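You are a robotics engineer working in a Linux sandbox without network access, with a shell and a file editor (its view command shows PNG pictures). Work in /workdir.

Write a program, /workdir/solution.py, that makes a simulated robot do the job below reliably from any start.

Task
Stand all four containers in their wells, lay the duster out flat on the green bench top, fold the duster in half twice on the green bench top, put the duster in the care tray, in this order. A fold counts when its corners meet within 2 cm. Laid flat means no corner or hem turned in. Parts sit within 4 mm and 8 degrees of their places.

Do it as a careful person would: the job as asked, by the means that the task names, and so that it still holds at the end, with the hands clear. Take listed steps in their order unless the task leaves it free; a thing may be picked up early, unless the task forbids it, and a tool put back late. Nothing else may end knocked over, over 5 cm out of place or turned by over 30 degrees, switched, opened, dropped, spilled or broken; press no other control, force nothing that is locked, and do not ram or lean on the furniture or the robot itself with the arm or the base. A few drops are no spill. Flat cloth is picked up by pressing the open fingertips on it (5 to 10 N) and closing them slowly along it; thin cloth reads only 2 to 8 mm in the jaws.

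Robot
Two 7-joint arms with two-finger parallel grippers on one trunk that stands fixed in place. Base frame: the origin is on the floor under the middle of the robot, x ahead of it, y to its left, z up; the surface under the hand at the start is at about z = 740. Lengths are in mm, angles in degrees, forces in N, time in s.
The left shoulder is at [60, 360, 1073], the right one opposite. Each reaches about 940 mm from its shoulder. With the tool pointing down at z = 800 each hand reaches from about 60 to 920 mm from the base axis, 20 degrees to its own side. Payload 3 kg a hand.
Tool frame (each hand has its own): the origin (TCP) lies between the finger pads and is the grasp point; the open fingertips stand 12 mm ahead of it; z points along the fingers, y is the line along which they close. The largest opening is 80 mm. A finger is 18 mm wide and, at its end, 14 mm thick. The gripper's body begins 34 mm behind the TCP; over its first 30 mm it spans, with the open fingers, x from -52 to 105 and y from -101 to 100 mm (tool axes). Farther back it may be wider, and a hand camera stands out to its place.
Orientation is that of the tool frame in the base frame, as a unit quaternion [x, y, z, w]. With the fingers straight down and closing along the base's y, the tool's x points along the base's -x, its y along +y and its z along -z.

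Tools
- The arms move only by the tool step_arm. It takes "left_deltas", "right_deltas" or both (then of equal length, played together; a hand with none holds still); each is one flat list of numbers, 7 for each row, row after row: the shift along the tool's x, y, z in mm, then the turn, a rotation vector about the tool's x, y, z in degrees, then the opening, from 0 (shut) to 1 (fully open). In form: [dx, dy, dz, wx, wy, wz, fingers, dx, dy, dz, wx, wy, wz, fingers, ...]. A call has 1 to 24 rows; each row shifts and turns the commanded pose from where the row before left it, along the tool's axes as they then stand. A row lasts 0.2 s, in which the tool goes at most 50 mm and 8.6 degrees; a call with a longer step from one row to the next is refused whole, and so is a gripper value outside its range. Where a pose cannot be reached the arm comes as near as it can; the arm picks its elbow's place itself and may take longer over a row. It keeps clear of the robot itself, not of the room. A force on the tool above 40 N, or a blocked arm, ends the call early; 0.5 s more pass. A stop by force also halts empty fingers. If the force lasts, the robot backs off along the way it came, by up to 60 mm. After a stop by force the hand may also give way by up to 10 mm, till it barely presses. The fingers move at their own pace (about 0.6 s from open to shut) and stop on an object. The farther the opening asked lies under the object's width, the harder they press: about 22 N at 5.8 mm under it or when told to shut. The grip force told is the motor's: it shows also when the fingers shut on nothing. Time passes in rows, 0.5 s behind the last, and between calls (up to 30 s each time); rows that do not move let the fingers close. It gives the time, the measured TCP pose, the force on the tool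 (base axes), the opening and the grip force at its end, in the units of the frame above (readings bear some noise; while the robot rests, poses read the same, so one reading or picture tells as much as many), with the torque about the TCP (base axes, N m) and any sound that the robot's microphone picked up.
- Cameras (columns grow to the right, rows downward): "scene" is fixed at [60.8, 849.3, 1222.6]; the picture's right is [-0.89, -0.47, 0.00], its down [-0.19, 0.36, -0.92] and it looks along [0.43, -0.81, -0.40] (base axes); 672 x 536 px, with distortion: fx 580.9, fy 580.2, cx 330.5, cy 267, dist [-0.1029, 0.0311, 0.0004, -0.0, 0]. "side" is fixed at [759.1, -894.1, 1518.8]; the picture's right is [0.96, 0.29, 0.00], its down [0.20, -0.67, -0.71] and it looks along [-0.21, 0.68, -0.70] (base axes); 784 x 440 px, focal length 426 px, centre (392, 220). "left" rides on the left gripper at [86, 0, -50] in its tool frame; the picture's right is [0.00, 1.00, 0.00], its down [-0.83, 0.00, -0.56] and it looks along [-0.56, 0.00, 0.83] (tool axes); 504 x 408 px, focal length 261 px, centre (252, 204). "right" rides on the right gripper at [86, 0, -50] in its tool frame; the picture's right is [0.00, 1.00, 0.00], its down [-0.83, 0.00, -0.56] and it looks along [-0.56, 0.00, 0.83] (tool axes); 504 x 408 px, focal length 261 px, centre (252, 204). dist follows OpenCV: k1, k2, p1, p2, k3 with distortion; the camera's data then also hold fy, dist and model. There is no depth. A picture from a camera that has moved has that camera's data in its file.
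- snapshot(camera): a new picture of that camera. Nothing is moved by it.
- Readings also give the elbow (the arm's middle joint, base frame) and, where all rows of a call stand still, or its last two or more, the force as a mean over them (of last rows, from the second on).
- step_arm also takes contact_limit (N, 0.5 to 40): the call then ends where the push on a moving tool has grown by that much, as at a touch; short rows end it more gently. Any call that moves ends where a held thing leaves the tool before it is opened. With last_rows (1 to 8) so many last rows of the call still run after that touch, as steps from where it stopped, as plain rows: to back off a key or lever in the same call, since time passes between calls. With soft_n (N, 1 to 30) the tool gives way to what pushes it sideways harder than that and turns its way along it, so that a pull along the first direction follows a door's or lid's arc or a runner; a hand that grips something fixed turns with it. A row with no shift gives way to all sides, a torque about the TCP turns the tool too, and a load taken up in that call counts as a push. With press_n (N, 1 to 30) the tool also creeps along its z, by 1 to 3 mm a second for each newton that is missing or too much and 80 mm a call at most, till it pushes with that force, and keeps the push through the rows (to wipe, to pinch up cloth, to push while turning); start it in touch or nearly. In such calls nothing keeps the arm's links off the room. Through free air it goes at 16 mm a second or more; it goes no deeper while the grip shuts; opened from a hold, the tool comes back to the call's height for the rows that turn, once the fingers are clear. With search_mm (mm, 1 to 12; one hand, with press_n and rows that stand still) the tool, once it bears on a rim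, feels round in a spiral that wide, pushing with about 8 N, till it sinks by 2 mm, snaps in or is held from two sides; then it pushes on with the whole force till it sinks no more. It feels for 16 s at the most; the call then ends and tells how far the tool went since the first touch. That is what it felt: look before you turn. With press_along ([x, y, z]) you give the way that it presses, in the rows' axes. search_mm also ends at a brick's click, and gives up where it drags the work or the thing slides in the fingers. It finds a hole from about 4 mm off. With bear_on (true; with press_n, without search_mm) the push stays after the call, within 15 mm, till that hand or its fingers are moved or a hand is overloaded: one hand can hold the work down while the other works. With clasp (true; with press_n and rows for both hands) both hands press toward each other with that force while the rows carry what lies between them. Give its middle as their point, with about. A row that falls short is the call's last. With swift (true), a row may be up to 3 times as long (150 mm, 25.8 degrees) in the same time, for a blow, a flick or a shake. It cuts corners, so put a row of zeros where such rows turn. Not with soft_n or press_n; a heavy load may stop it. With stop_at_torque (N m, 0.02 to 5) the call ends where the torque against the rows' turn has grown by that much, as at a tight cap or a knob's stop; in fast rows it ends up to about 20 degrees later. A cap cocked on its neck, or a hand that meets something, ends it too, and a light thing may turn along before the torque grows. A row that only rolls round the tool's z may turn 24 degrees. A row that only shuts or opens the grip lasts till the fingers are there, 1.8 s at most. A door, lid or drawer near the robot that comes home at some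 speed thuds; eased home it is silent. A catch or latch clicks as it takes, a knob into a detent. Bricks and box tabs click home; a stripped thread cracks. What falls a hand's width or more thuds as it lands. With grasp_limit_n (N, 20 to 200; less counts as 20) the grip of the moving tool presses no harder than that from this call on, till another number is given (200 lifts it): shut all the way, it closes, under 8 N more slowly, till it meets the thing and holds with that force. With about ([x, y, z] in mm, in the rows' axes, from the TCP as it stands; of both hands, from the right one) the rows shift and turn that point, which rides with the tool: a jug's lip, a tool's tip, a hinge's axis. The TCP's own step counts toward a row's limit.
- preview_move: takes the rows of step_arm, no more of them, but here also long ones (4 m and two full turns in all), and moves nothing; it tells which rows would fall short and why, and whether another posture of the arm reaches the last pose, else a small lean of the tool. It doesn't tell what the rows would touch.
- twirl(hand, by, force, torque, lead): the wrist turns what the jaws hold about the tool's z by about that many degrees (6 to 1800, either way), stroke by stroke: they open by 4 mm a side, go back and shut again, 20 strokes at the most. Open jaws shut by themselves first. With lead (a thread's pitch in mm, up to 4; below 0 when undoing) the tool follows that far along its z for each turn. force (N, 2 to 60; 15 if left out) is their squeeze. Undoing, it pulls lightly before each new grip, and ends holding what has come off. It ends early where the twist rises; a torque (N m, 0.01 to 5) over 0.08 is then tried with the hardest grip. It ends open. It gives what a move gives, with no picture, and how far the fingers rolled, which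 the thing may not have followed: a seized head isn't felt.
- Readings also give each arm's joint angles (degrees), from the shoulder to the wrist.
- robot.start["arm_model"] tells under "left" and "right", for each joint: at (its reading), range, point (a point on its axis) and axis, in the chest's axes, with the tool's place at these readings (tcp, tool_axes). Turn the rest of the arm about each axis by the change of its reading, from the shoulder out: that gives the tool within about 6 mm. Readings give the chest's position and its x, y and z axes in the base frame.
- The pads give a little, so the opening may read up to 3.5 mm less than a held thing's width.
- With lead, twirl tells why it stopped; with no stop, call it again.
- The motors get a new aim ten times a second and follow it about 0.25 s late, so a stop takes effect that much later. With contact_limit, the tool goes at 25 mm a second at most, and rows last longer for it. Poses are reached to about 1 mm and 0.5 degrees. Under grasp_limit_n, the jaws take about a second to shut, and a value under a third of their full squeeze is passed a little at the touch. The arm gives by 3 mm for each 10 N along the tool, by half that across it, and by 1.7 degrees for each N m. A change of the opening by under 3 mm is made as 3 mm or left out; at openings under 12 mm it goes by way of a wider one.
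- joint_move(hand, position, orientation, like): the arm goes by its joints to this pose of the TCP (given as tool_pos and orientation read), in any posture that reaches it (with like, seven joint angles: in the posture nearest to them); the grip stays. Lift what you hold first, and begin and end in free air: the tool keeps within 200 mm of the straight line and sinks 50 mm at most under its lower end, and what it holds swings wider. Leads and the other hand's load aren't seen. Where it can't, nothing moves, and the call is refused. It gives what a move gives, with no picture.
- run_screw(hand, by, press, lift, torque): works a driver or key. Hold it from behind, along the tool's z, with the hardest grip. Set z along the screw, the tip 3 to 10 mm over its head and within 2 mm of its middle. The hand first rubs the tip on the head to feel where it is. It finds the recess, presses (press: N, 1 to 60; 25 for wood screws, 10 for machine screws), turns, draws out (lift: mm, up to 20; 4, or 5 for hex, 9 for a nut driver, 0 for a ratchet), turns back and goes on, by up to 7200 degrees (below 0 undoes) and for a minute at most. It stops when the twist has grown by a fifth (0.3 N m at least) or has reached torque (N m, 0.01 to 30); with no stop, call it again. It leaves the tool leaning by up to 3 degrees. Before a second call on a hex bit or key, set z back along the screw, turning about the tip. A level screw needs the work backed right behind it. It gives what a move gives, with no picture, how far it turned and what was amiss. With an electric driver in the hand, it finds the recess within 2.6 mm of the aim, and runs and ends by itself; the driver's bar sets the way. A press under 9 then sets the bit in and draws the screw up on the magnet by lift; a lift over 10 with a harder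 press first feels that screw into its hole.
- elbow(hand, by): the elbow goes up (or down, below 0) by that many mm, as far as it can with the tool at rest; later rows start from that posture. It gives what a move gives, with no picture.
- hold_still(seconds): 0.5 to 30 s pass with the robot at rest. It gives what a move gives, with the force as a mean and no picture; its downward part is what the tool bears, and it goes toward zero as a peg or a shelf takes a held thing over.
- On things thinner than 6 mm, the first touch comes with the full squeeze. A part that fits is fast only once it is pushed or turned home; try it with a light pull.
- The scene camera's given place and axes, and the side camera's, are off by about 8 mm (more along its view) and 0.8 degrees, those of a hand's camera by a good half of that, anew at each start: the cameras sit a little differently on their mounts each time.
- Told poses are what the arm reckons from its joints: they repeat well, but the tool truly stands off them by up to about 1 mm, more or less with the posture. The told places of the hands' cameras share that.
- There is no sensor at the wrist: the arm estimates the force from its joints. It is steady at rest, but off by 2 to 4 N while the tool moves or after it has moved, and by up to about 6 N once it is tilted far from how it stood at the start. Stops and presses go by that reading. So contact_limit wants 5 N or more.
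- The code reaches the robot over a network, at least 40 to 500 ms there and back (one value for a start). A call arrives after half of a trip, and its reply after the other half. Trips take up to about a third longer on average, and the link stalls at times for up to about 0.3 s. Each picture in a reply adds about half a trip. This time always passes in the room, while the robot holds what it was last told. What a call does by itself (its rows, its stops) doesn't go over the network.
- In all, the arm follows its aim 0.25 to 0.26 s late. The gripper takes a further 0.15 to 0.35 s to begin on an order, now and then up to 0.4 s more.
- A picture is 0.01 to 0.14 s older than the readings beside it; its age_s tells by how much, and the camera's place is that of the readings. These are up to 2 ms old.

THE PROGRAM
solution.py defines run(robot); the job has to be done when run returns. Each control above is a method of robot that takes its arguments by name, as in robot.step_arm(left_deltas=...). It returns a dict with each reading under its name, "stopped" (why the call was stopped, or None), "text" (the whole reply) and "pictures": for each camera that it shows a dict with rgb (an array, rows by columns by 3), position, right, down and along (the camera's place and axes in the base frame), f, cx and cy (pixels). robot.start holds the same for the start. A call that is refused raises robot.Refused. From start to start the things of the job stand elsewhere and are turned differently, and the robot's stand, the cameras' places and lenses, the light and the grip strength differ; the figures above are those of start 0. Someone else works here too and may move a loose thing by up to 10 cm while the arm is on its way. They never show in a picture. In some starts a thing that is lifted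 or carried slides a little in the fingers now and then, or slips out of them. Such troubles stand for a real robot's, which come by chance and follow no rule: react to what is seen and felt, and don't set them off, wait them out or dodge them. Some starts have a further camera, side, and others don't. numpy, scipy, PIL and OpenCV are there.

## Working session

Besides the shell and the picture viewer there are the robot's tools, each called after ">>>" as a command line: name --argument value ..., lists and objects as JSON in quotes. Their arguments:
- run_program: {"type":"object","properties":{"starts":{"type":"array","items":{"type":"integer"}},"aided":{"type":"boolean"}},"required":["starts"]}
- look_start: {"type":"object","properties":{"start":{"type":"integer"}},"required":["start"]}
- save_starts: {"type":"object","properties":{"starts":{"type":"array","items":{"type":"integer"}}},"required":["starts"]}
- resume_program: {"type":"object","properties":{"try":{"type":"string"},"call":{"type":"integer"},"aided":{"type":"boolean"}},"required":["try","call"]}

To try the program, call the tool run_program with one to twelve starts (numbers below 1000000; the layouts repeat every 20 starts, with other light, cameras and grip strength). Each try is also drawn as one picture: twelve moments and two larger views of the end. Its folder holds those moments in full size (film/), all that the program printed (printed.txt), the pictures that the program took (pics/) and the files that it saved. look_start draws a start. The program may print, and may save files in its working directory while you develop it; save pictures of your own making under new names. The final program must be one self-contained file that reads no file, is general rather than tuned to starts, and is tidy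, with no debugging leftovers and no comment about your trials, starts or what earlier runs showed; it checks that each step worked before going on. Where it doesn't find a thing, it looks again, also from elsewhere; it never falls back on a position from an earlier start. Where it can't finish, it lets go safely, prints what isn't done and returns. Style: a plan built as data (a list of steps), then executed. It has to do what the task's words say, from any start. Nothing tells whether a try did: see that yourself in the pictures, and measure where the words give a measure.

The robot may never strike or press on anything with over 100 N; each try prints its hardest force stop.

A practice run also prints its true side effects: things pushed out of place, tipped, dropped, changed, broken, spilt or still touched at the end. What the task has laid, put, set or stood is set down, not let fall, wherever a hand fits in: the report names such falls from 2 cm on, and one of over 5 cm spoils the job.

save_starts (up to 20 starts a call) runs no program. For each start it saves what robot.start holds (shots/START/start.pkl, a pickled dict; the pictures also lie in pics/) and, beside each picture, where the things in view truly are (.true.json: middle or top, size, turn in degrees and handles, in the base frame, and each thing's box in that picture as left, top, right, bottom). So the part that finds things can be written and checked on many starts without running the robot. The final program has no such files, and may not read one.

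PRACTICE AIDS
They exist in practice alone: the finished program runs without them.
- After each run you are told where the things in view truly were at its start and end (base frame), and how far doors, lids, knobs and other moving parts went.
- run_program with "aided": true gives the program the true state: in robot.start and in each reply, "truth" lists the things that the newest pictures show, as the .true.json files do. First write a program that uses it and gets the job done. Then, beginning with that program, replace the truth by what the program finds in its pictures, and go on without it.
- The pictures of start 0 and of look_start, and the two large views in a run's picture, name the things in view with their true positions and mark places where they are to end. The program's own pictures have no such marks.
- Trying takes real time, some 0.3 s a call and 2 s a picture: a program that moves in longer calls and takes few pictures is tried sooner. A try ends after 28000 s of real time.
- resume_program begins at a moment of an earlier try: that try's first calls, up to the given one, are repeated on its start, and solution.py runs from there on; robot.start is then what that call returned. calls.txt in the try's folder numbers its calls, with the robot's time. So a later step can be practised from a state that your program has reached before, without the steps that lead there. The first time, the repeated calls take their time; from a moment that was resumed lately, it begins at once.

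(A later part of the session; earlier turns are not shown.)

```bash
cd /workdir; ls; wc -l src/*; cat src/a_head.py src/b_view.py
```

```text
dev
pics
runs
shots
solution.py
src
start0
  121 src/a_head.py
  112 src/b_view.py
  203 src/c_things.py
  114 src/d_cloth.py
  140 src/e_arms.py
  690 total
"""Stand the containers in their wells, then flatten the duster, fold it twice and lay it in the tray.

Lengths are in mm and angles in degrees, in the base frame unless a name says otherwise.
"""
from dataclasses import dataclass, replace
from itertools import permutations, product
from typing import Callable

import cv2
import numpy as np
from scipy.ndimage import gaussian_filter1d, map_coordinates, minimum_filter1d
from scipy.optimize import least_squares, minimize
from scipy.spatial.transform import Rotation

HANDS = ("left", "right")
SIDE = {"left": 1, "right": -1}
OTHER = {"left": "right", "right": "left"}
SHOULDER = {hand: np.array([60.0, 360.0 * SIDE[hand], 1073.0]) for hand in HANDS}
CAMERA_ON_TOOL = np.array([86.0, 0.0, -50.0])
FINGERTIP = 12.0
FULL_OPENING = 80.0
WRIST = 228.0                                   # from the TCP back to the wrist
WRIST_REACH = 790.0
YAW_MIDDLE = {"left": -65, "right": 55}         # each hand can turn about 160 degrees either way from here
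FINGER_ROW = 272                                # below this row the fingers stand in a hand camera's picture
UP = np.array([0.0, 0.0, 1.0])

BENCH_Z = 740.0
TRAVEL_Z = BENCH_Z + 150
CLOTH_SIDE = 316.0
PINCH_OPENING = 64.0

# The tray in its own frame: x runs from the open bed to the block with the wells.
TRAY_HALF = np.array([150.0, 120.0])
TRAY_TOP = BENCH_Z + 28
TRAY_FLOOR = BENCH_Z + 8
TRAY_BED = np.array([-31.0, 0.0])
TRAY_BED_HALF = 110.0


@dataclass(frozen=True)
class Container:
    name: str
    parts: tuple        # (bottom height, top height, bottom radius, top radius, colour), from the foot up
    colour: str         # the colour that gives it away
    grip_height: float
    well: tuple         # x, y and radius of its well in the tray's frame

    @property
    def radius(self):
        return max(part[2] for part in self.parts)

    @property
    def height(self):
        return self.parts[-1][1]


CONTAINERS = (
    Container("wax stick", ((0, 62, 12, 12, "green"),), "green", 42, (115, -90.3, 13.2)),
    Container("grease tub", ((0, 50, 15, 15, "red"), (50, 60, 15, 15, "grey")), "red", 42, (115, -37.6, 16.2)),
    Container("polish pot", ((0, 21, 22.5, 22.5, "grey"), (21, 53, 23, 23, "blue")), "blue", 38, (115, 24.5, 24.2)),
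    Container("oil bottle", ((0, 23, 16.5, 16.5, "yellow"), (23, 50, 16.5, 16.5, "grey"), (50, 60, 16.5, 16.5, "yellow"),
                             (60, 72, 16.5, 8, "yellow"), (72, 85, 8.3, 8.3, "red"), (85, 100, 3, 2, "red")),
              "red", 68, (115, 86.9, 17.7)),
)


class Setback(Exception):
    """A step did not go as it should; the plan decides what to try next."""


# ---------------------------------------------------------------- geometry

def norm(v):
    return np.linalg.norm(v, axis=-1)


def unit(v):
    return v / np.maximum(norm(v), 1e-9)[..., None]


def heading(v):
    return np.degrees(np.arctan2(v[1], v[0]))


def towards(angle):
    return np.array([np.cos(np.radians(angle)), np.sin(np.radians(angle))])


def across(v):
    return np.stack([-v[..., 1], v[..., 0]], -1)


def wrap(angle, middle=0.0, period=360.0):
    return (angle - middle + period / 2) % period - period / 2 + middle


def at(xy, z):
    xy = np.asarray(xy, float)[..., :2]
    return np.concatenate([xy, np.broadcast_to(np.asarray(z, float), xy.shape[:-1])[..., None]], -1)


def turn(axis, angle):
    return Rotation.from_euler(axis, angle, degrees=True)


def attitude(yaw=0.0, pitch=0.0):
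    """Fingers down; at yaw 0 the camera is on the robot's side; pitch swings the fingers away from the camera."""
    return turn("z", yaw) * turn("y", 180 - pitch)


def fit_line(points):
    """A point on the line through most of the points, its direction, and which points lie on it."""
    ends = np.random.default_rng(0).integers(len(points), size=(60, 2))
    ends = ends[ends[:, 0] != ends[:, 1]]
    normals = across(unit(points[ends[:, 0]] - points[ends[:, 1]]))
    near = abs(np.einsum("kpi,ki->kp", points[None] - points[ends[:, :1]], normals)) < 1.5
    on_line = near[near.sum(1).argmax()]
    middle = points[on_line].mean(0)
    return middle, np.linalg.svd(points[on_line] - middle, full_matrices=False)[2][0], on_line


# ---------------------------------------------------------------- pictures

class View:
    """A hand camera's picture, its pose corrected for how the camera sits on its mount, and its colours."""

    def __init__(self, picture, mount, bench_tint=None):
        self.rgb = np.asarray(picture["rgb"], np.float32)
        self.focal = picture["f"]
        self.centre = np.array([picture["cx"], picture["cy"]])
        self.told_place = np.array(picture["position"], float)
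        self.told_axes = np.array([picture["right"], picture["down"], picture["along"]], float).T
        self.seat(mount)
        self.sort_colours(bench_tint)

    def seat(self, mount):
        self.place = self.told_place + self.told_axes @ mount[:3]
        self.axes = self.told_axes @ Rotation.from_rotvec(mount[3:], degrees=True).as_matrix()

    def sort_colours(self, tint):
        """Colours are judged against the bench's own, which takes out exposure and cast."""
        logs = np.log(cv2.GaussianBlur(self.rgb, (0, 0), 0.8) + 6)
        chroma = logs[..., ::2] - logs[..., 1:2]
        sample = chroma[::3, ::3].reshape(-1, 2)
        if tint is None:
            tint = np.median(sample[sample[:, 0] < np.percentile(sample[:, 0], 15)], 0)
        for _ in range(3):
            alike = norm(sample - tint) < 0.06
            if alike.mean() > 0.05:
                tint = np.median(sample[alike], 0)
        self.tint = tint
        u, v = np.moveaxis(chroma - tint, -1, 0)
        bench = np.hypot(u, v) < 0.07
        yellow = (v < -0.11) & (u > 0.02) & (u < 0.25 - 0.25 * v)
        red = (u > 0.5) & (v > -0.25 * u)
        self.masks = {
            "bench": bench, "yellow": yellow, "red": red,
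            "wood": (u > 0.24) & (v < 0.03) & ~yellow & ~red,
            "blue": (v > 0.24) & (u < 0.12),
            "green": (u < -0.1) & (v < -0.06),
            "grey": (np.hypot(u - 0.13, v - 0.09) < 0.12) & ~bench,
        }

    def project(self, points):
        local = (np.asarray(points, float) - self.place) @ self.axes
        return self.centre + self.focal * local[..., :2] / np.maximum(local[..., 2:], 1e-3)

    def rays(self, pixels):
        return at((np.asarray(pixels, float) - self.centre) / self.focal, 1.0) @ self.axes.T

    def on_plane(self, pixels, z):
        rays = self.rays(pixels)
        return (self.place + rays * (z - self.place[2]) / np.minimum(rays[..., 2:], -1e-3))[..., :2]

    def shows(self, pixels, margin=3):
        height, width = self.rgb.shape[:2]
        return (abs(pixels[..., 0] - width / 2) < width / 2 - margin) & (abs(pixels[..., 1] - height / 2) < height / 2 - margin)

    @staticmethod
    def sample(image, pixels):
        where = [pixels[..., 1] - 0.5, pixels[..., 0] - 0.5]
        if image.ndim == 2:
            return map_coordinates(image.astype(np.float32), where, order=1, mode="nearest")
        return np.stack([map_coordinates(image[..., k], where, order=1, mode="nearest") for k in range(3)], -1)

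    def find_edges(self, pixels, outward, reach, inside=None, outside=None):
        """Slide each pixel along its normal to the strongest edge; gives the new pixels and the edges' strength.

        With masks given, only edges count that have those colours on their inner and outer side.
        """
        steps = np.arange(-reach - 3, reach + 3.01, 0.5)
        probes = pixels[:, None] + outward[:, None] * steps[:, None]
        slope = norm(gaussian_filter1d(self.sample(self.rgb, probes), 1.6, axis=1, order=1)) * 2
        score = slope[:, 6:-6].copy()
        if inside is not None:
            score *= self.sample(inside, probes[:, :-12]) > 0.5
        if outside is not None:
            score *= self.sample(outside, probes[:, 12:]) > 0.5
        rows, best = np.arange(len(pixels)), score.argmax(1) + 6
        low, peak, high = (slope[rows, best + k] for k in (-1, 0, 1))
        shift = steps[best] + 0.25 * (low - high) / np.minimum(low - 2 * peak + high, -1e-6)
        found = pixels + outward * shift[:, None]
        valid = (peak >= np.maximum(low, high)) & self.shows(found)
        return found, score.max(1) * valid


def bench_pixels(view):
    """The bench top's points in this picture."""
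    mask = cv2.morphologyEx(view.masks["bench"].astype(np.uint8), cv2.MORPH_OPEN, np.ones((5, 5), np.uint8))
    count, labels, stats, _ = cv2.connectedComponentsWithStats(mask)
    rows, columns = np.nonzero(np.isin(labels, [k for k in range(1, count) if stats[k, 4] > 4000]))
    return view.on_plane(np.stack([columns, rows], -1) + 0.5, BENCH_Z)


def bench_edge(view, outward, position):
    """Two pixels far apart on the bench's edge that faces outward, sought near position; None if too little shows."""
    outward = np.array(outward, float)
    line = at(abs(outward) * position + np.outer(np.arange(-1100, 1100, 4), across(outward)), BENCH_Z)
    pixels = view.project(line)
    normals = across(unit(view.project(line + at(across(outward), 0)) - pixels))
    normals *= np.sign(np.sum(normals * (view.project(line + at(outward, 0)) - pixels), -1))[:, None]
    seen = view.shows(pixels)
    if seen.sum() < 20 or (view.place - line[0])[:2] @ outward > 0:
        return None
    found, strength = view.find_edges(pixels[seen], normals[seen], 18, view.masks["bench"], ~view.masks["bench"])
    found = found[strength > 4]
    if len(found) < 20:
        return None
    middle, direction, on_line = fit_line(found)
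    span = np.percentile((found[on_line] - middle) @ direction, [5, 95])
    return middle + np.outer(span, direction) if on_line.sum() >= 20 and np.ptp(span) > 90 else None
```

```bash
cd /workdir; cat src/c_things.py
```

```text
# ---------------------------------------------------------------- finding the tray and the containers

def snap_to_edges(view, outline, start, sigma, reaches=(6, 3, 2)):
    """Adjust a model's values until its outline(values) -> (points, outward points) lies on the picture's edges.

    Gives the values and the share of the outline that found an edge.
    """
    values = np.array(start, float)
    for reach in reaches:
        points, outer = outline(values)
        pixels = view.project(points)
        normals = unit(view.project(outer) - pixels)
        found, strength = view.find_edges(pixels, normals, reach)
        used = view.shows(pixels) & (strength > 3)

        def misfit(trial):
            gaps = np.sum((view.project(outline(trial, values)[0]) - found) * normals, -1)[used]
            return np.r_[gaps / 0.5, (trial - start) / sigma]

        fit = least_squares(misfit, values, loss="cauchy", diff_step=1e-6, x_scale=sigma)
        values = fit.x
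    return values, np.sum(abs(fit.fun[:used.sum()]) < 2) / max(view.shows(pixels).sum(), 1)


@dataclass
class Tray:
    middle: np.ndarray
    angle: float
    lift: float = 0.0       # how much higher than it is the tray seems in the picture it was fitted to

    def spot(self, local):
        local = np.asarray(local, float)
        return self.middle + local[..., :1] * towards(self.angle) + local[..., 1:2] * towards(self.angle + 90)

    def local(self, xy):
        offset = np.asarray(xy, float)[..., :2] - self.middle
        return np.stack([offset @ towards(self.angle), offset @ towards(self.angle + 90)], -1)

    def distance(self, xy):
        return norm(np.maximum(abs(self.local(xy)) - TRAY_HALF, 0))


def rough_tray(view, area, angles):
    """The best match of the tray's shape with the wood seen inside area = (x0, y0, x1, y1)."""
    pitch = 3.0
    xs, ys = np.arange(area[0], area[2], pitch), np.arange(area[1], area[3], pitch)
    pixels = view.project(at(np.stack(np.meshgrid(xs, ys, indexing="ij"), -1), TRAY_TOP - 6))
    wood, bench = (view.sample(view.masks[name], pixels) * view.shows(pixels) for name in ("wood", "bench"))
    offsets = np.stack(np.meshgrid(*[np.arange(-70, 71) * pitch] * 2, indexing="ij"), -1)
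    best = (-np.inf, None)
    for angle in angles:
        gap = Tray(np.zeros(2), angle).distance(offsets)
        inner, band = (gap == 0).astype(np.float32), ((gap > 0) & (gap < 20)).astype(np.float32)
        score = cv2.filter2D(wood - bench, -1, inner - band, borderType=cv2.BORDER_CONSTANT) / (inner + band).sum()
        i, j = np.unravel_index(score.argmax(), score.shape)
        if score[i, j] > best[0]:
            best = (score[i, j], Tray(np.array([xs[i], ys[j]]), angle))
    return best[1] if best[0] > 0.3 else None


def fit_tray(view, guess, free_wells):
    """The tray's pose from its silhouette and the rims of its empty wells, and how much of those was seen."""
    eye = guess.local(view.place)
    ring = np.stack([towards(a) for a in range(0, 360, 8)])
    local = [np.array(well[:2]) + well[2] * ring for well in free_wells]
    outward, heights = [ring] * len(local), [np.full(len(ring), TRAY_TOP)] * len(local)
    for normal in np.array([[1, 0], [-1, 0], [0, 1], [0, -1]]):
        side = (normal + np.outer(np.linspace(-0.9, 0.9, 25), across(normal))) * TRAY_HALF
        local.append(side)
        outward.append(np.tile(normal, (len(side), 1)))
        heights.append(np.full(len(side), BENCH_Z if (eye - side[0]) @ normal > 0 else TRAY_TOP))
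    local, outward, heights = map(np.concatenate, (local, outward, heights))

    def outline(values, _=None):
        tray = Tray(values[:2], values[2])
        return at(tray.spot(local), heights + values[3]), at(tray.spot(local + outward), heights + values[3])

    values, share = snap_to_edges(view, outline, np.r_[guess.middle, guess.angle, 0], np.array([10, 10, 3, 3.0]), (8, 5, 3, 2))
    return Tray(values[:2], values[2], values[3]), share


def fit_mount(views, front, end, tray):
    """How a camera sits on its mount, from how its views disagree about the bench's edges and the tray.

    Gives the mount and where this camera then sees the front edge and the left end.
    """
    corners = TRAY_HALF * [[1, 1], [1, -1], [-1, -1], [-1, 1]]
    edges, trays = [], []
    for view in views:
        for axis, outward, position in ((0, (-1, 0), front), (1, (0, 1), end)):
            pixels = bench_edge(view, outward, position)
            if pixels is not None:
                edges.append((view, axis, pixels))
        if view.shows(view.project(at(tray.spot(corners * 0.6), TRAY_TOP))).all():
            seen, share = fit_tray(view, tray, [container.well for container in CONTAINERS])
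            if share > 0.6:
                trays.append((view, view.project(at(seen.spot(corners), TRAY_TOP + seen.lift))))
    if sum(axis == 0 for _, axis, _ in edges) < 4:
        raise Setback("the bench's front edge was not seen often enough")
    start = np.r_[np.zeros(6), front, end, tray.middle, tray.angle]

    def misfit(values):
        for view in views:
            view.seat(values[:6])
        errors = [view.on_plane(pixels, BENCH_Z)[:, axis] - values[6 + axis] for view, axis, pixels in edges]
        errors += [(view.on_plane(pixels, TRAY_TOP) - Tray(values[8:10], values[10]).spot(corners)).ravel() / 1.5
                   for view, pixels in trays]
        return np.r_[np.concatenate(errors) / 0.6, (values - start) / [4, 4, 5, 0.5, 0.5, 0.5, 30, 30, 30, 30, 10]]

    values = least_squares(misfit, start, loss="soft_l1", f_scale=2).x
    return values[:6], values[6], values[7]


def rings(foot, axis, heights, radii, count=36):
    """Circles about a container's axis, and the outward direction at each of their points."""
    first = unit(np.cross(axis, [0.6, 0.64, 0.48]))
    angles = np.linspace(0, 2 * np.pi, count, endpoint=False)[:, None]
    spokes = np.cos(angles) * first + np.sin(angles) * np.cross(axis, first)
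    return foot + np.asarray(heights, float)[:, None, None] * axis + np.asarray(radii, float)[:, None, None] * spokes, spokes


def colour_match(view, container, foot, axis):
    """How well the picture's colours agree with the container in this pose: 1 at best, about 0 on bare bench."""
    parts = sorted(container.parts, key=lambda part: part[0] * np.sign((view.place - foot) @ axis))
    hulls = [view.project(rings(foot, axis, part[:2], part[2:4], 16)[0].reshape(-1, 3)) for part in parts]
    low, high = (np.clip(bound, 0, view.rgb.shape[1::-1]).astype(int)
                 for bound in (np.min(hulls, (0, 1)) - 5, np.max(hulls, (0, 1)) + 6))
    if (high - low).min() < 8:
        return 0.0
    drawing = np.zeros((high - low)[::-1], np.uint8)
    for number, hull in enumerate(hulls, 1):
        cv2.fillConvexPoly(drawing, cv2.convexHull(((hull - low - 0.5) * 8).astype(np.int32)), number, shift=3)
    window = np.s_[low[1]:high[1], low[0]:high[0]]
    hits = sum(view.masks[part[4]][window][drawing == number].sum() for number, part in enumerate(parts, 1))
    fringe = (cv2.dilate(drawing, np.ones((7, 7), np.uint8)) > 0) & (drawing == 0)
    spill = view.masks[container.colour][window][fringe].sum()
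    return (hits - spill) / max(cv2.contourArea(cv2.convexHull(np.concatenate(hulls).astype(np.float32))), (drawing > 0).sum(), 1)


def fit_container(view, container, pose, start, sigma):
    """Fit the values of pose(values) -> (foot, axis): by colours first, then by the silhouette of its round body."""
    start, sigma = np.array(start, float), np.array(sigma, float)
    simplex = np.vstack([start, start + np.diag(sigma / 2)])
    rough = minimize(lambda values: -colour_match(view, container, *pose(values)), start, method="Nelder-Mead",
                     options={"initial_simplex": simplex, "xatol": 0.5, "fatol": 0.01, "maxfev": 90})
    if -rough.fun < 0.4:
        return rough.x, -rough.fun
    top = max(part[1] for part in container.parts if part[3] > container.radius - 1)
    heights = np.linspace(0, top, 16)

    def outline(values, seen_at=None):
        foot, axis = pose(values if seen_at is None else seen_at)
        points, spokes = rings(foot, axis, heights, [container.radius] * len(heights), 72)
        facing = np.sum((view.place - points[0]) * spokes, -1) > 0
        keep = np.zeros(points.shape[:2], bool)
        keep[:, facing != np.roll(facing, 1)] = True
        keep[0, facing] = True
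        keep[-1, ~facing] = top == container.height
        points, spokes = rings(*pose(values), heights, [container.radius] * len(heights), 72)
        return points[keep], (points + spokes)[keep]

    values, _ = snap_to_edges(view, outline, rough.x, sigma, (3, 2))
    return values, -rough.fun


@dataclass
class Sighting:
    foot: np.ndarray
    axis: np.ndarray
    match: float

    @property
    def stands(self):
        return self.axis[2] > 0.9


def find_container(view, container, floor=BENCH_Z):
    """Where the container stands or lies on the bench in this picture, if it is there."""
    count, _, stats, middles = cv2.connectedComponentsWithStats(view.masks[container.colour].astype(np.uint8))
    blobs = [k for k in np.argsort(-stats[:, 4]) if k and stats[k, 4] >= 12][:4]
    marked = max((part for part in container.parts if part[4] == container.colour), key=lambda part: part[2])
    level = (marked[0] + marked[1]) / 2

    def standing(values):
        return at(values, floor), UP

    def lying(values):
        axis = at(towards(values[2]), 0)
        return at(values, floor + container.radius) - level * axis, axis

    sightings = []
    for pixel in middles[blobs] + 0.5:
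        values, match = fit_container(view, container, standing, view.on_plane(pixel, floor + level), [8, 8])
        sightings.append(Sighting(*standing(values), match))
        if match < 0.85:
            xy = view.on_plane(pixel, floor + container.radius)
            angle = max(range(0, 360, 20), key=lambda a: colour_match(view, container, *lying([*xy, a])))
            values, match = fit_container(view, container, lying, [*xy, angle], [8, 8, 20])
            sightings.append(Sighting(*lying(values), match - 0.08))
    best = max(sightings, key=lambda sighting: sighting.match, default=None)
    return best if best and best.match > 0.5 else None
```

```bash
cd /workdir; cat src/d_cloth.py src/e_arms.py
```

```text
# ---------------------------------------------------------------- finding the duster

@dataclass
class Box:
    """A rectangle-like outline; its corners run anticlockwise from the one behind and to the right of its heading."""
    corners: np.ndarray
    stray: float            # how far the outline strays from the four straight sides
    blunt: float            # how far the outline stays from the corners

    @property
    def middle(self):
        return self.corners.mean(0)

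    @property
    def angle(self):
        a, b, c, d = self.corners
        return heading(b + c - a - d - across(c + d - a - b))

    @property
    def lengths(self):
        return norm(self.corners[[1, 2]] - self.corners[[0, 3]])

    @property
    def widths(self):
        return norm(self.corners[[3, 2]] - self.corners[[0, 1]])

    def measures(self, length, width, slack):
        return abs(self.lengths - length).max() < slack and abs(self.widths - width).max() < slack


class Cloth:
    """The duster's outline on the bench, anticlockwise in steps of 2 mm."""

    def __init__(self, view, z=BENCH_Z + 2):
        mask = cv2.morphologyEx(view.masks["yellow"].astype(np.uint8), cv2.MORPH_OPEN, np.ones((3, 3), np.uint8))
        contours = cv2.findContours(mask, cv2.RETR_EXTERNAL, cv2.CHAIN_APPROX_NONE)[0]
        contour = max(contours, key=cv2.contourArea, default=None)
        if contour is None or cv2.contourArea(contour) < 1500:
            raise Setback("the duster is not in sight")
        pixels = gaussian_filter1d(contour[:, 0] + 0.5, 1.0, axis=0, mode="wrap")
        self.whole = view.shows(pixels, 4).all() and pixels[:, 1].max() < FINGER_ROW
        normals = unit(across(np.roll(pixels, -2, 0) - np.roll(pixels, 2, 0)))
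        found, strength = view.find_edges(pixels, normals, 2)
        pixels = gaussian_filter1d(np.where(strength[:, None] > 4, found, pixels), 1.0, axis=0, mode="wrap")
        points = view.on_plane(np.vstack([pixels, pixels[:1]]), z)
        run = np.r_[0, np.cumsum(norm(np.diff(points, axis=0)))]
        self.outline = np.stack([np.interp(np.arange(0, run[-1], 2), run, points[:, k]) for k in (0, 1)], -1)
        moments = cv2.moments(self.outline.astype(np.float32))
        self.area = moments["m00"]
        self.middle = np.array([moments["m10"], moments["m01"]]) / self.area
        if cv2.contourArea(self.outline.astype(np.float32), True) < 0:
            self.outline = self.outline[::-1]

    def depth(self, xy):
        return cv2.pointPolygonTest(self.outline.astype(np.float32), (float(xy[0]), float(xy[1])), True)

    def farthest(self, scores):
        return self.outline[np.argmax(scores)]

    def pinch_spot(self, wish, ridge):
        """The spot nearest to wish where both fingertips bear on cloth when they pinch up a ridge in this direction."""
        offsets = np.stack(np.meshgrid(*[np.arange(-60, 61, 2)] * 2), -1).reshape(-1, 2)
        finger = across(ridge) * (PINCH_OPENING / 2 + 2)
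        for offset in offsets[np.argsort(norm(offsets))]:
            if min(self.depth(wish + offset + finger), self.depth(wish + offset - finger)) >= 5:
                return wish + offset
        return wish

    def angles(self, arm):
        """The inner angle at each point of the outline, between the points so many mm before and after it."""
        before, after = (np.roll(self.outline, k * arm // 2, 0) - self.outline for k in (1, -1))
        return (heading(before.T) - heading(after.T)) % 360

    def corners(self):
        sharpness = self.angles(16) + self.angles(40)
        return np.nonzero((sharpness < 250) & (sharpness == minimum_filter1d(sharpness, 31, mode="wrap")))[0]

    def hems(self):
        """Whole straight hems between two square corners, as (flaws, first corner, second corner), best first."""
        square = abs(self.angles(24) - 90) / 2 + abs(self.angles(60) - 90) / 2
        hems = []
        for first, second in permutations(self.corners(), 2):
            arc = np.roll(self.outline, -first, 0)[:(second - first) % len(self.outline) + 1]
            chord = arc[-1] - arc[0]
            bow = abs((arc - arc[0]) @ across(unit(chord))).max()
            skew = max(square[first], square[second])
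            if -22 < norm(chord) - CLOTH_SIDE < 12 and bow < 18 and skew < 25:
                hems.append((abs(norm(chord) - CLOTH_SIDE + 3) + bow + skew, arc[0], arc[-1]))
        return sorted(hems, key=lambda hem: hem[0])

    def box(self, near_angle):
        """The four straight sides that fit the outline, headed as nearly along near_angle as they allow."""
        rough = cv2.boxPoints(cv2.minAreaRect(self.outline.astype(np.float32))).astype(float)
        angle = wrap(heading(rough[1] - rough[0]), near_angle, 90)
        normals = np.stack([towards(angle + 90 * k) for k in (-1, 0, 1, 2)])
        gaps = (rough @ normals.T).max(0) - self.outline @ normals.T
        lines, stray = [], 0.0
        for side in range(4):
            points = self.outline[(gaps.argmin(1) == side) & (gaps[:, side - 1] > 15) & (gaps[:, side - 3] > 15)]
            if len(points) < 5:
                return Box(rough, np.inf, np.inf)
            middle = points.mean(0)
            normal = np.linalg.svd(points - middle, full_matrices=False)[2][1]
            lines.append(np.r_[normal, middle @ normal])
            stray = max(stray, abs((points - middle) @ normal).max())
        pairs = [np.array([lines[side - 1], lines[side]]) for side in range(4)]
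        corners = np.array([np.linalg.lstsq(pair[:, :2], pair[:, 2], rcond=None)[0] for pair in pairs])
        return Box(corners, stray, max(norm(self.outline - corner).min() for corner in corners))

    def lies_flat(self):
        box = self.box(0)
        return box.measures(CLOTH_SIDE, CLOTH_SIDE, 9) and box.stray < 9 and box.blunt < 8


# ---------------------------------------------------------------- moving the arms

@dataclass
class Pose:
    """Where a hand is to go; what is left out stays as it is."""
    place: np.ndarray = None
    attitude: Rotation = None
    opening: float = None

    def shifted(self, shift):
        return Pose(self.place + shift, self.attitude, self.opening)


def reaches(hand, pose):
    return norm(pose.place - pose.attitude.apply([0, 0, WRIST]) - SHOULDER[hand]) < WRIST_REACH


def leaning(hand, pose):
    """The pose with the fingers leant away from the shoulder as far as it takes to reach it."""
    axis = at(-across(unit((pose.place - SHOULDER[hand])[:2])), 0)
    for angle in range(0, 32, 2):
        leant = Pose(pose.place, Rotation.from_rotvec(axis * angle, degrees=True) * pose.attitude, pose.opening)
        if reaches(hand, leant):
            break
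    return leant


def yaw_of(hand, rotation):
    return wrap(heading(rotation.apply([0, 1, 0])) - 90, YAW_MIDDLE[hand])


def between(hand, start, end, share):
    """A pose part of the way; the hand turns the way round that its wrist allows."""
    yaws = [yaw_of(hand, pose.attitude) for pose in (start, end)]
    first, last = (turn("z", -yaw) * pose.attitude for yaw, pose in zip(yaws, (start, end)))
    lean = first * Rotation.from_rotvec((first.inv() * last).as_rotvec() * share)
    return Pose(start.place + (end.place - start.place) * share, turn("z", np.interp(share, (0, 1), yaws)) * lean, end.opening)


class Arms:
    def __init__(self, robot):
        self.robot = robot
        self.reading = dict(robot.start)
        self.opening = {hand: FULL_OPENING for hand in HANDS}

    def pose(self, hand):
        return Pose(np.array(self.reading[hand + "_tool_pos"], float),
                    Rotation.from_quat(self.reading[hand + "_orientation"]), self.opening[hand])

    def place(self, hand):
        return self.pose(hand).place

    def width(self, hand):
        return self.reading[hand + "_grip_width"]

    def holds(self, hand):
        return self.opening[hand] == 0 and self.width(hand) > 0.6

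    def call(self, tool, **arguments):
        reply = getattr(self.robot, tool)(**arguments)
        self.reading.update(reply)
        return reply

    def play(self, tracks, **options):
        """Run whole poses, one for each row and hand; gives the reason if the robot stopped early."""
        rows = {}
        for hand, track in tracks.items():
            rows[hand] = [[*a.attitude.inv().apply(b.place - a.place),
                           *(a.attitude.inv() * b.attitude).as_rotvec(degrees=True), b.opening / FULL_OPENING]
                          for a, b in zip([self.pose(hand)] + track, track)]
        for first in range(0, len(track), 24):
            deltas = {hand + "_deltas": np.ravel(rows[hand][first:first + 24]).tolist() for hand in rows}
            stopped = self.call("step_arm", **deltas, **options)["stopped"]
            self.opening.update({hand: tracks[hand][:first + 24][-1].opening for hand in tracks})
            if stopped:
                return stopped
        return None

    def tracks(self, ways, step, rest):
        """Cut the hands' ways into rows; the ways' legs are run together."""
        tracks = {hand: [self.pose(hand)] for hand in ways}
        for leg in zip(*ways.values()):
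            ends, rows = {}, 1
            for hand, wish in zip(ways, leg):
                start = tracks[hand][-1]
                ends[hand] = Pose(*(old if new is None else new for old, new in zip(vars(start).values(), vars(wish).values())))
                tenth = between(hand, start, ends[hand], 0.1)
                rows = max(rows, norm(ends[hand].place - start.place) / step,
                           np.degrees((start.attitude.inv() * tenth.attitude).magnitude()) * 10 / 7.8)
            shares = np.linspace(0, 1, int(np.ceil(rows)) + 1)[1:]
            for hand in ways:
                start = tracks[hand][-1]
                tracks[hand] += [between(hand, start, ends[hand], share) for share in shares]
        return {hand: track[1:] + track[-1:] * rest for hand, track in tracks.items()}

    def move(self, ways, step=45, rest=0, slack=8):
        """Move along the ways, hand -> poses, by so many mm a row, and make sure that the hands got there."""
        tracks = self.tracks(ways, step, rest)
        stopped = self.play(tracks)
        if stopped:
            raise Setback(stopped)
        for hand, track in tracks.items():
            if norm(self.place(hand) - track[-1].place) > slack:
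                raise Setback(f"the {hand} hand fell short of {track[-1].place.round()}")

    def go(self, hand, *poses, **options):
        self.move({hand: poses}, **options)

    def rise(self, hands, by, step=30):
        self.move({hand: [Pose(self.place(hand) + UP * by)] for hand in hands}, step, slack=np.inf)

    def travel(self, goals, height=TRAVEL_Z, rest=0):
        """Up clear of everything on the bench, across, and down to the goals, hand -> pose."""
        def raised(place):
            return at(place, max(place[2], height))

        ways = {hand: [Pose(raised(self.place(hand))), Pose(raised(goal.place), goal.attitude, goal.opening), goal]
                for hand, goal in goals.items()}
        self.move(ways, rest=rest)

    def park(self, *hands):
        goals = {hand: Pose(np.array([430.0, SIDE[hand] * 470, 1050]), attitude(-SIDE[hand] * 60), FULL_OPENING) for hand in hands}
        goals = {hand: goal for hand, goal in goals.items() if norm(self.place(hand) - goal.place) > 20}
        if goals:
            self.travel(goals)

    def touch(self, hand, shift):
        """Move by shift at most, gently, and tell whether the hand met something."""
        return bool(self.play(self.tracks({hand: [Pose(self.place(hand) + shift)]}, 4, 0), contact_limit=6))

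    def shut_pressing(self, hands, force):
        """Press the open fingertips on what is under them and shut them slowly along it."""
        for _ in range(3):
            openings = {hand: np.interp(range(16), (7, 13), (min(self.opening[hand], self.width(hand)), 0)) for hand in hands}
            tracks = {hand: [replace(self.pose(hand), opening=opening) for opening in openings[hand]] for hand in hands}
            if not self.play(tracks, press_n=force):
                return
            self.opening.update({hand: self.width(hand) for hand in hands})
```

```bash
cd /workdir; cat solution.py; echo ------; cat dev/m.py dev/data.py dev/t1.py dev/grid.py; ls dev; ls runs | tail -20; nproc; free -g
```

```text
import sys; sys.path.insert(0,'/workdir/dev')
from ex import *
import pickle
def run(robot):
    b=P(robot); b.take(robot.hold_still(seconds=.5)); out=[]
    b.path(left=[([480,260,1120],ori(0,-22))],right=[([480,-260,1120],ori(0,-22))])
    def shot(h,tag):
        p=b.snap(h); out.append(dict(tag=tag,h=h,p=p,pos=b.pos(h),quat=b.rot(h).as_quat(),truth=b.st['truth']))
    shot('left','survey'); shot('right','survey'); T={t['name']:t for o in out for t in o['truth']}
    tr=T['care tray']['centre']; xe=tr[0]-195; yt=tr[1]+120
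    def pose(cam,yaw,pitch): R=ori(yaw,pitch); return (np.array(cam)-R.apply([86,0,-50]),R)
    views=[(0,1150,140,-22),(0,985,40,-22),(90,985,40,-22),(180,985,30,-22),(180,1150,30,-22),(90,1150,140,-22),(-90,1150,140,-22),(-90,985,40,-22)]
    for yaw,z,dx,pitch in views:
        w={'left':[pose([xe+dx,260,z],-yaw,pitch)],'right':[pose([xe+dx,-260,z],yaw,pitch)]}
        r=b.path(rest=1,**w); print(yaw,z,[np.round(b.pos(h)-w[h][0][0]) for h in w])
        shot('left','cal'); shot('right','cal')
    b.path(left=[pose([xe+200,yt+450,1150],0,-22)],right=[pose([xe+200,yt-60,1100],0,-22)],rest=1)
    shot('left','over'); shot('right','over'); T.update({t['name']:t for o in out for t in o['truth']})
    b.go('right',[tr[0]+100,tr[1],900],ori(90),rest=1); shot('right','wells')
    b.go('right',[tr[0]+115,tr[1]-38,850],ori(90),rest=1); shot('right','wells')
    b.go('right',[tr[0]+90,tr[1],880],ori(0),rest=1); shot('right','wells')
    for n in ['light oil bottle','wax stick','grease tub','metal polish pot']:
        c=T[n]['centre']; b.go('left',[min(c[0],790),c[1],890],ori(-90 if n[0] in 'lg' else 0),rest=1); shot('left',n)
    pickle.dump(dict(out=out,T=T),open('data.pkl','wb'))
------
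import glob
exec(compile(''.join(open(f).read() for f in sorted(glob.glob('/workdir/src/[a-z]_*.py'))),'main','exec'))
from data import *
np.set_printoptions(precision=2,suppress=True,linewidth=200)
def calib(d,use=None):
    xe=d['T']['care tray']['centre'][0]-195; S=[]
    for i,o in enumerate(d['out']):
        if o['tag']!='cal' or (use and (i-2)//2 not in use): continue
        v=View(o['p'],np.zeros(6)); px=front_edge_pixels(v,xe,14)
        if px is not None: S.append((o['h'],v,px))
    x,s,M=fit_mounts(S,xe); res=[]
    for h,v,px in S: v.seat(M[h]); p=v.on_plane(px,740); res+=list(p[:,0]-x-s*p[:,1])
    return x-xe,s,M,len(S),np.array(res)
import pickle,glob,numpy as np
from PIL import Image, ImageDraw
def loadall(run='061'):
    return {int(f.split('start')[1].split('/')[0]):pickle.load(open(f,'rb')) for f in glob.glob(f'/workdir/runs/{run}_start*/data.pkl')}
def montage(ims,n,sc=1.,out='/workdir/dev/v.png'):
    ims=[Image.fromarray(np.ascontiguousarray(i)) if not isinstance(i,Image.Image) else i for i in ims]
    ims=[i.convert('RGB').resize((int(i.width*sc),int(i.height*sc)),Image.LANCZOS) for i in ims]
    rows=[ims[i:i+n] for i in range(0,len(ims),n)]
    M=Image.new('RGB',(max(sum(i.width for i in r) for r in rows),sum(max(i.height for i in r) for r in rows))); y=0
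    for r in rows:
        x=0
        for im in r: M.paste(im,(x,y)); x+=im.width
        y+=max(i.height for i in r)
    M.save(out)
from m import *
import time
D=loadall(); full={'wax stick':'wax stick','grease tub':'grease tub','polish pot':'metal polish pot','oil bottle':'light oil bottle'}
for s,d in sorted(D.items()):
    x,sl,M,n,res=calib(d); tr=np.array(d['T']['care tray']['centre'][:2]); print('start',s)
    for i,o in enumerate(d['out']):
        v=View(o['p'],M[o['h']])
        if o['h']=='right' and o['tag'] in('over','wells'):
            t0=time.time(); g=rough_tray(v,(tr[0]-195,-750,tr[0]+340,0),range(-12,13,4))
            t,sh=fit_tray(v,g if g and o['tag']=='over' else Tray(tr+[3,-3],1),[c.well for c in CONTAINERS])
            print('  tray',o['tag'],g and (g.middle-tr,g.angle),'fine',t.spot([115,0])-tr-[115,0],round(t.angle,2),round(sh,2),round(time.time()-t0,2))
        if o['h']=='left' and o['tag'] not in('cal','survey'):
            t0=time.time(); out=[]
            for c in CONTAINERS:
                if o['tag'] not in('over',full[c.name]): continue
                r=find_container(v,c); out.append(f"{c.name[:3]} "+('none' if r is None else f"{(r.foot[:2]-d['T'][full[c.name]]['centre'][:2]).round(1)} {'' if r.stands else 'LYING'} {r.match:.2f}"))
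            print('  ',o['tag'][:4],' | '.join(out),round(time.time()-t0,2),end='\n' if o['tag']=='over' or o['tag'][0]=='m' else '')
import sys,glob,os
from PIL import Image, ImageDraw
# usage: grid.py run ncols scale pattern...
run=sorted(glob.glob('/workdir/runs/'+sys.argv[1]+'*'))[-1]; n=int(sys.argv[2]); sc=float(sys.argv[3])
fs=[]
for p in sys.argv[4:]:
    f=sorted(glob.glob(f'{run}/pics/{p}*.png')) or sorted(glob.glob(f'{run}/{p}*.png')) or sorted(glob.glob(f'{run}/{p}*.jpg'))
    fs+=[x for x in f if not (os.path.basename(x).startswith('000_') and not p.startswith('000'))]
ims=[]; Image.new("RGB",(8,8)).save("/workdir/dev/v.png")
for f in fs:
    im=Image.open(f).convert('RGB'); k=sc*408/im.height; im=im.resize((int(im.width*k),int(im.height*k)),Image.LANCZOS); ImageDraw.Draw(im).text((4,4),os.path.basename(f)[:-4],fill=(255,0,0)); ims.append(im)
rows=[ims[i:i+n] for i in range(0,len(ims),n)]
M=Image.new('RGB',(max(sum(i.width for i in r) for r in rows),sum(r[0].height for r in rows)))
y=0
for r in rows:
    x=0
    for im in r: M.paste(im,(x,y)); x+=im.width
    y+=r[0].height
M.save('/workdir/dev/v.png'); print(M.size,len(ims))
__pycache__
data.py
ex.py
geo.py
grid.py
lib.py
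m.py
m_left_0.png
m_right_0.png
m_scene_0.png
m_scene_9.png
mont.py
proto.py
summ.py
t1.py
v.png
049_start4
050_start4
051_start4
052_start4
053_start4
054_start4
055_start4
056_start4
057_start4
058_start4
059_start4
060_start4
061_start1
061_start10
061_start11
061_start13
061_start18
061_start2
061_start6
061_start8
2
               total        used        free      shared  buff/cache   available
Mem:               3           0           3           0           0           3
Swap:              0           0           0
```

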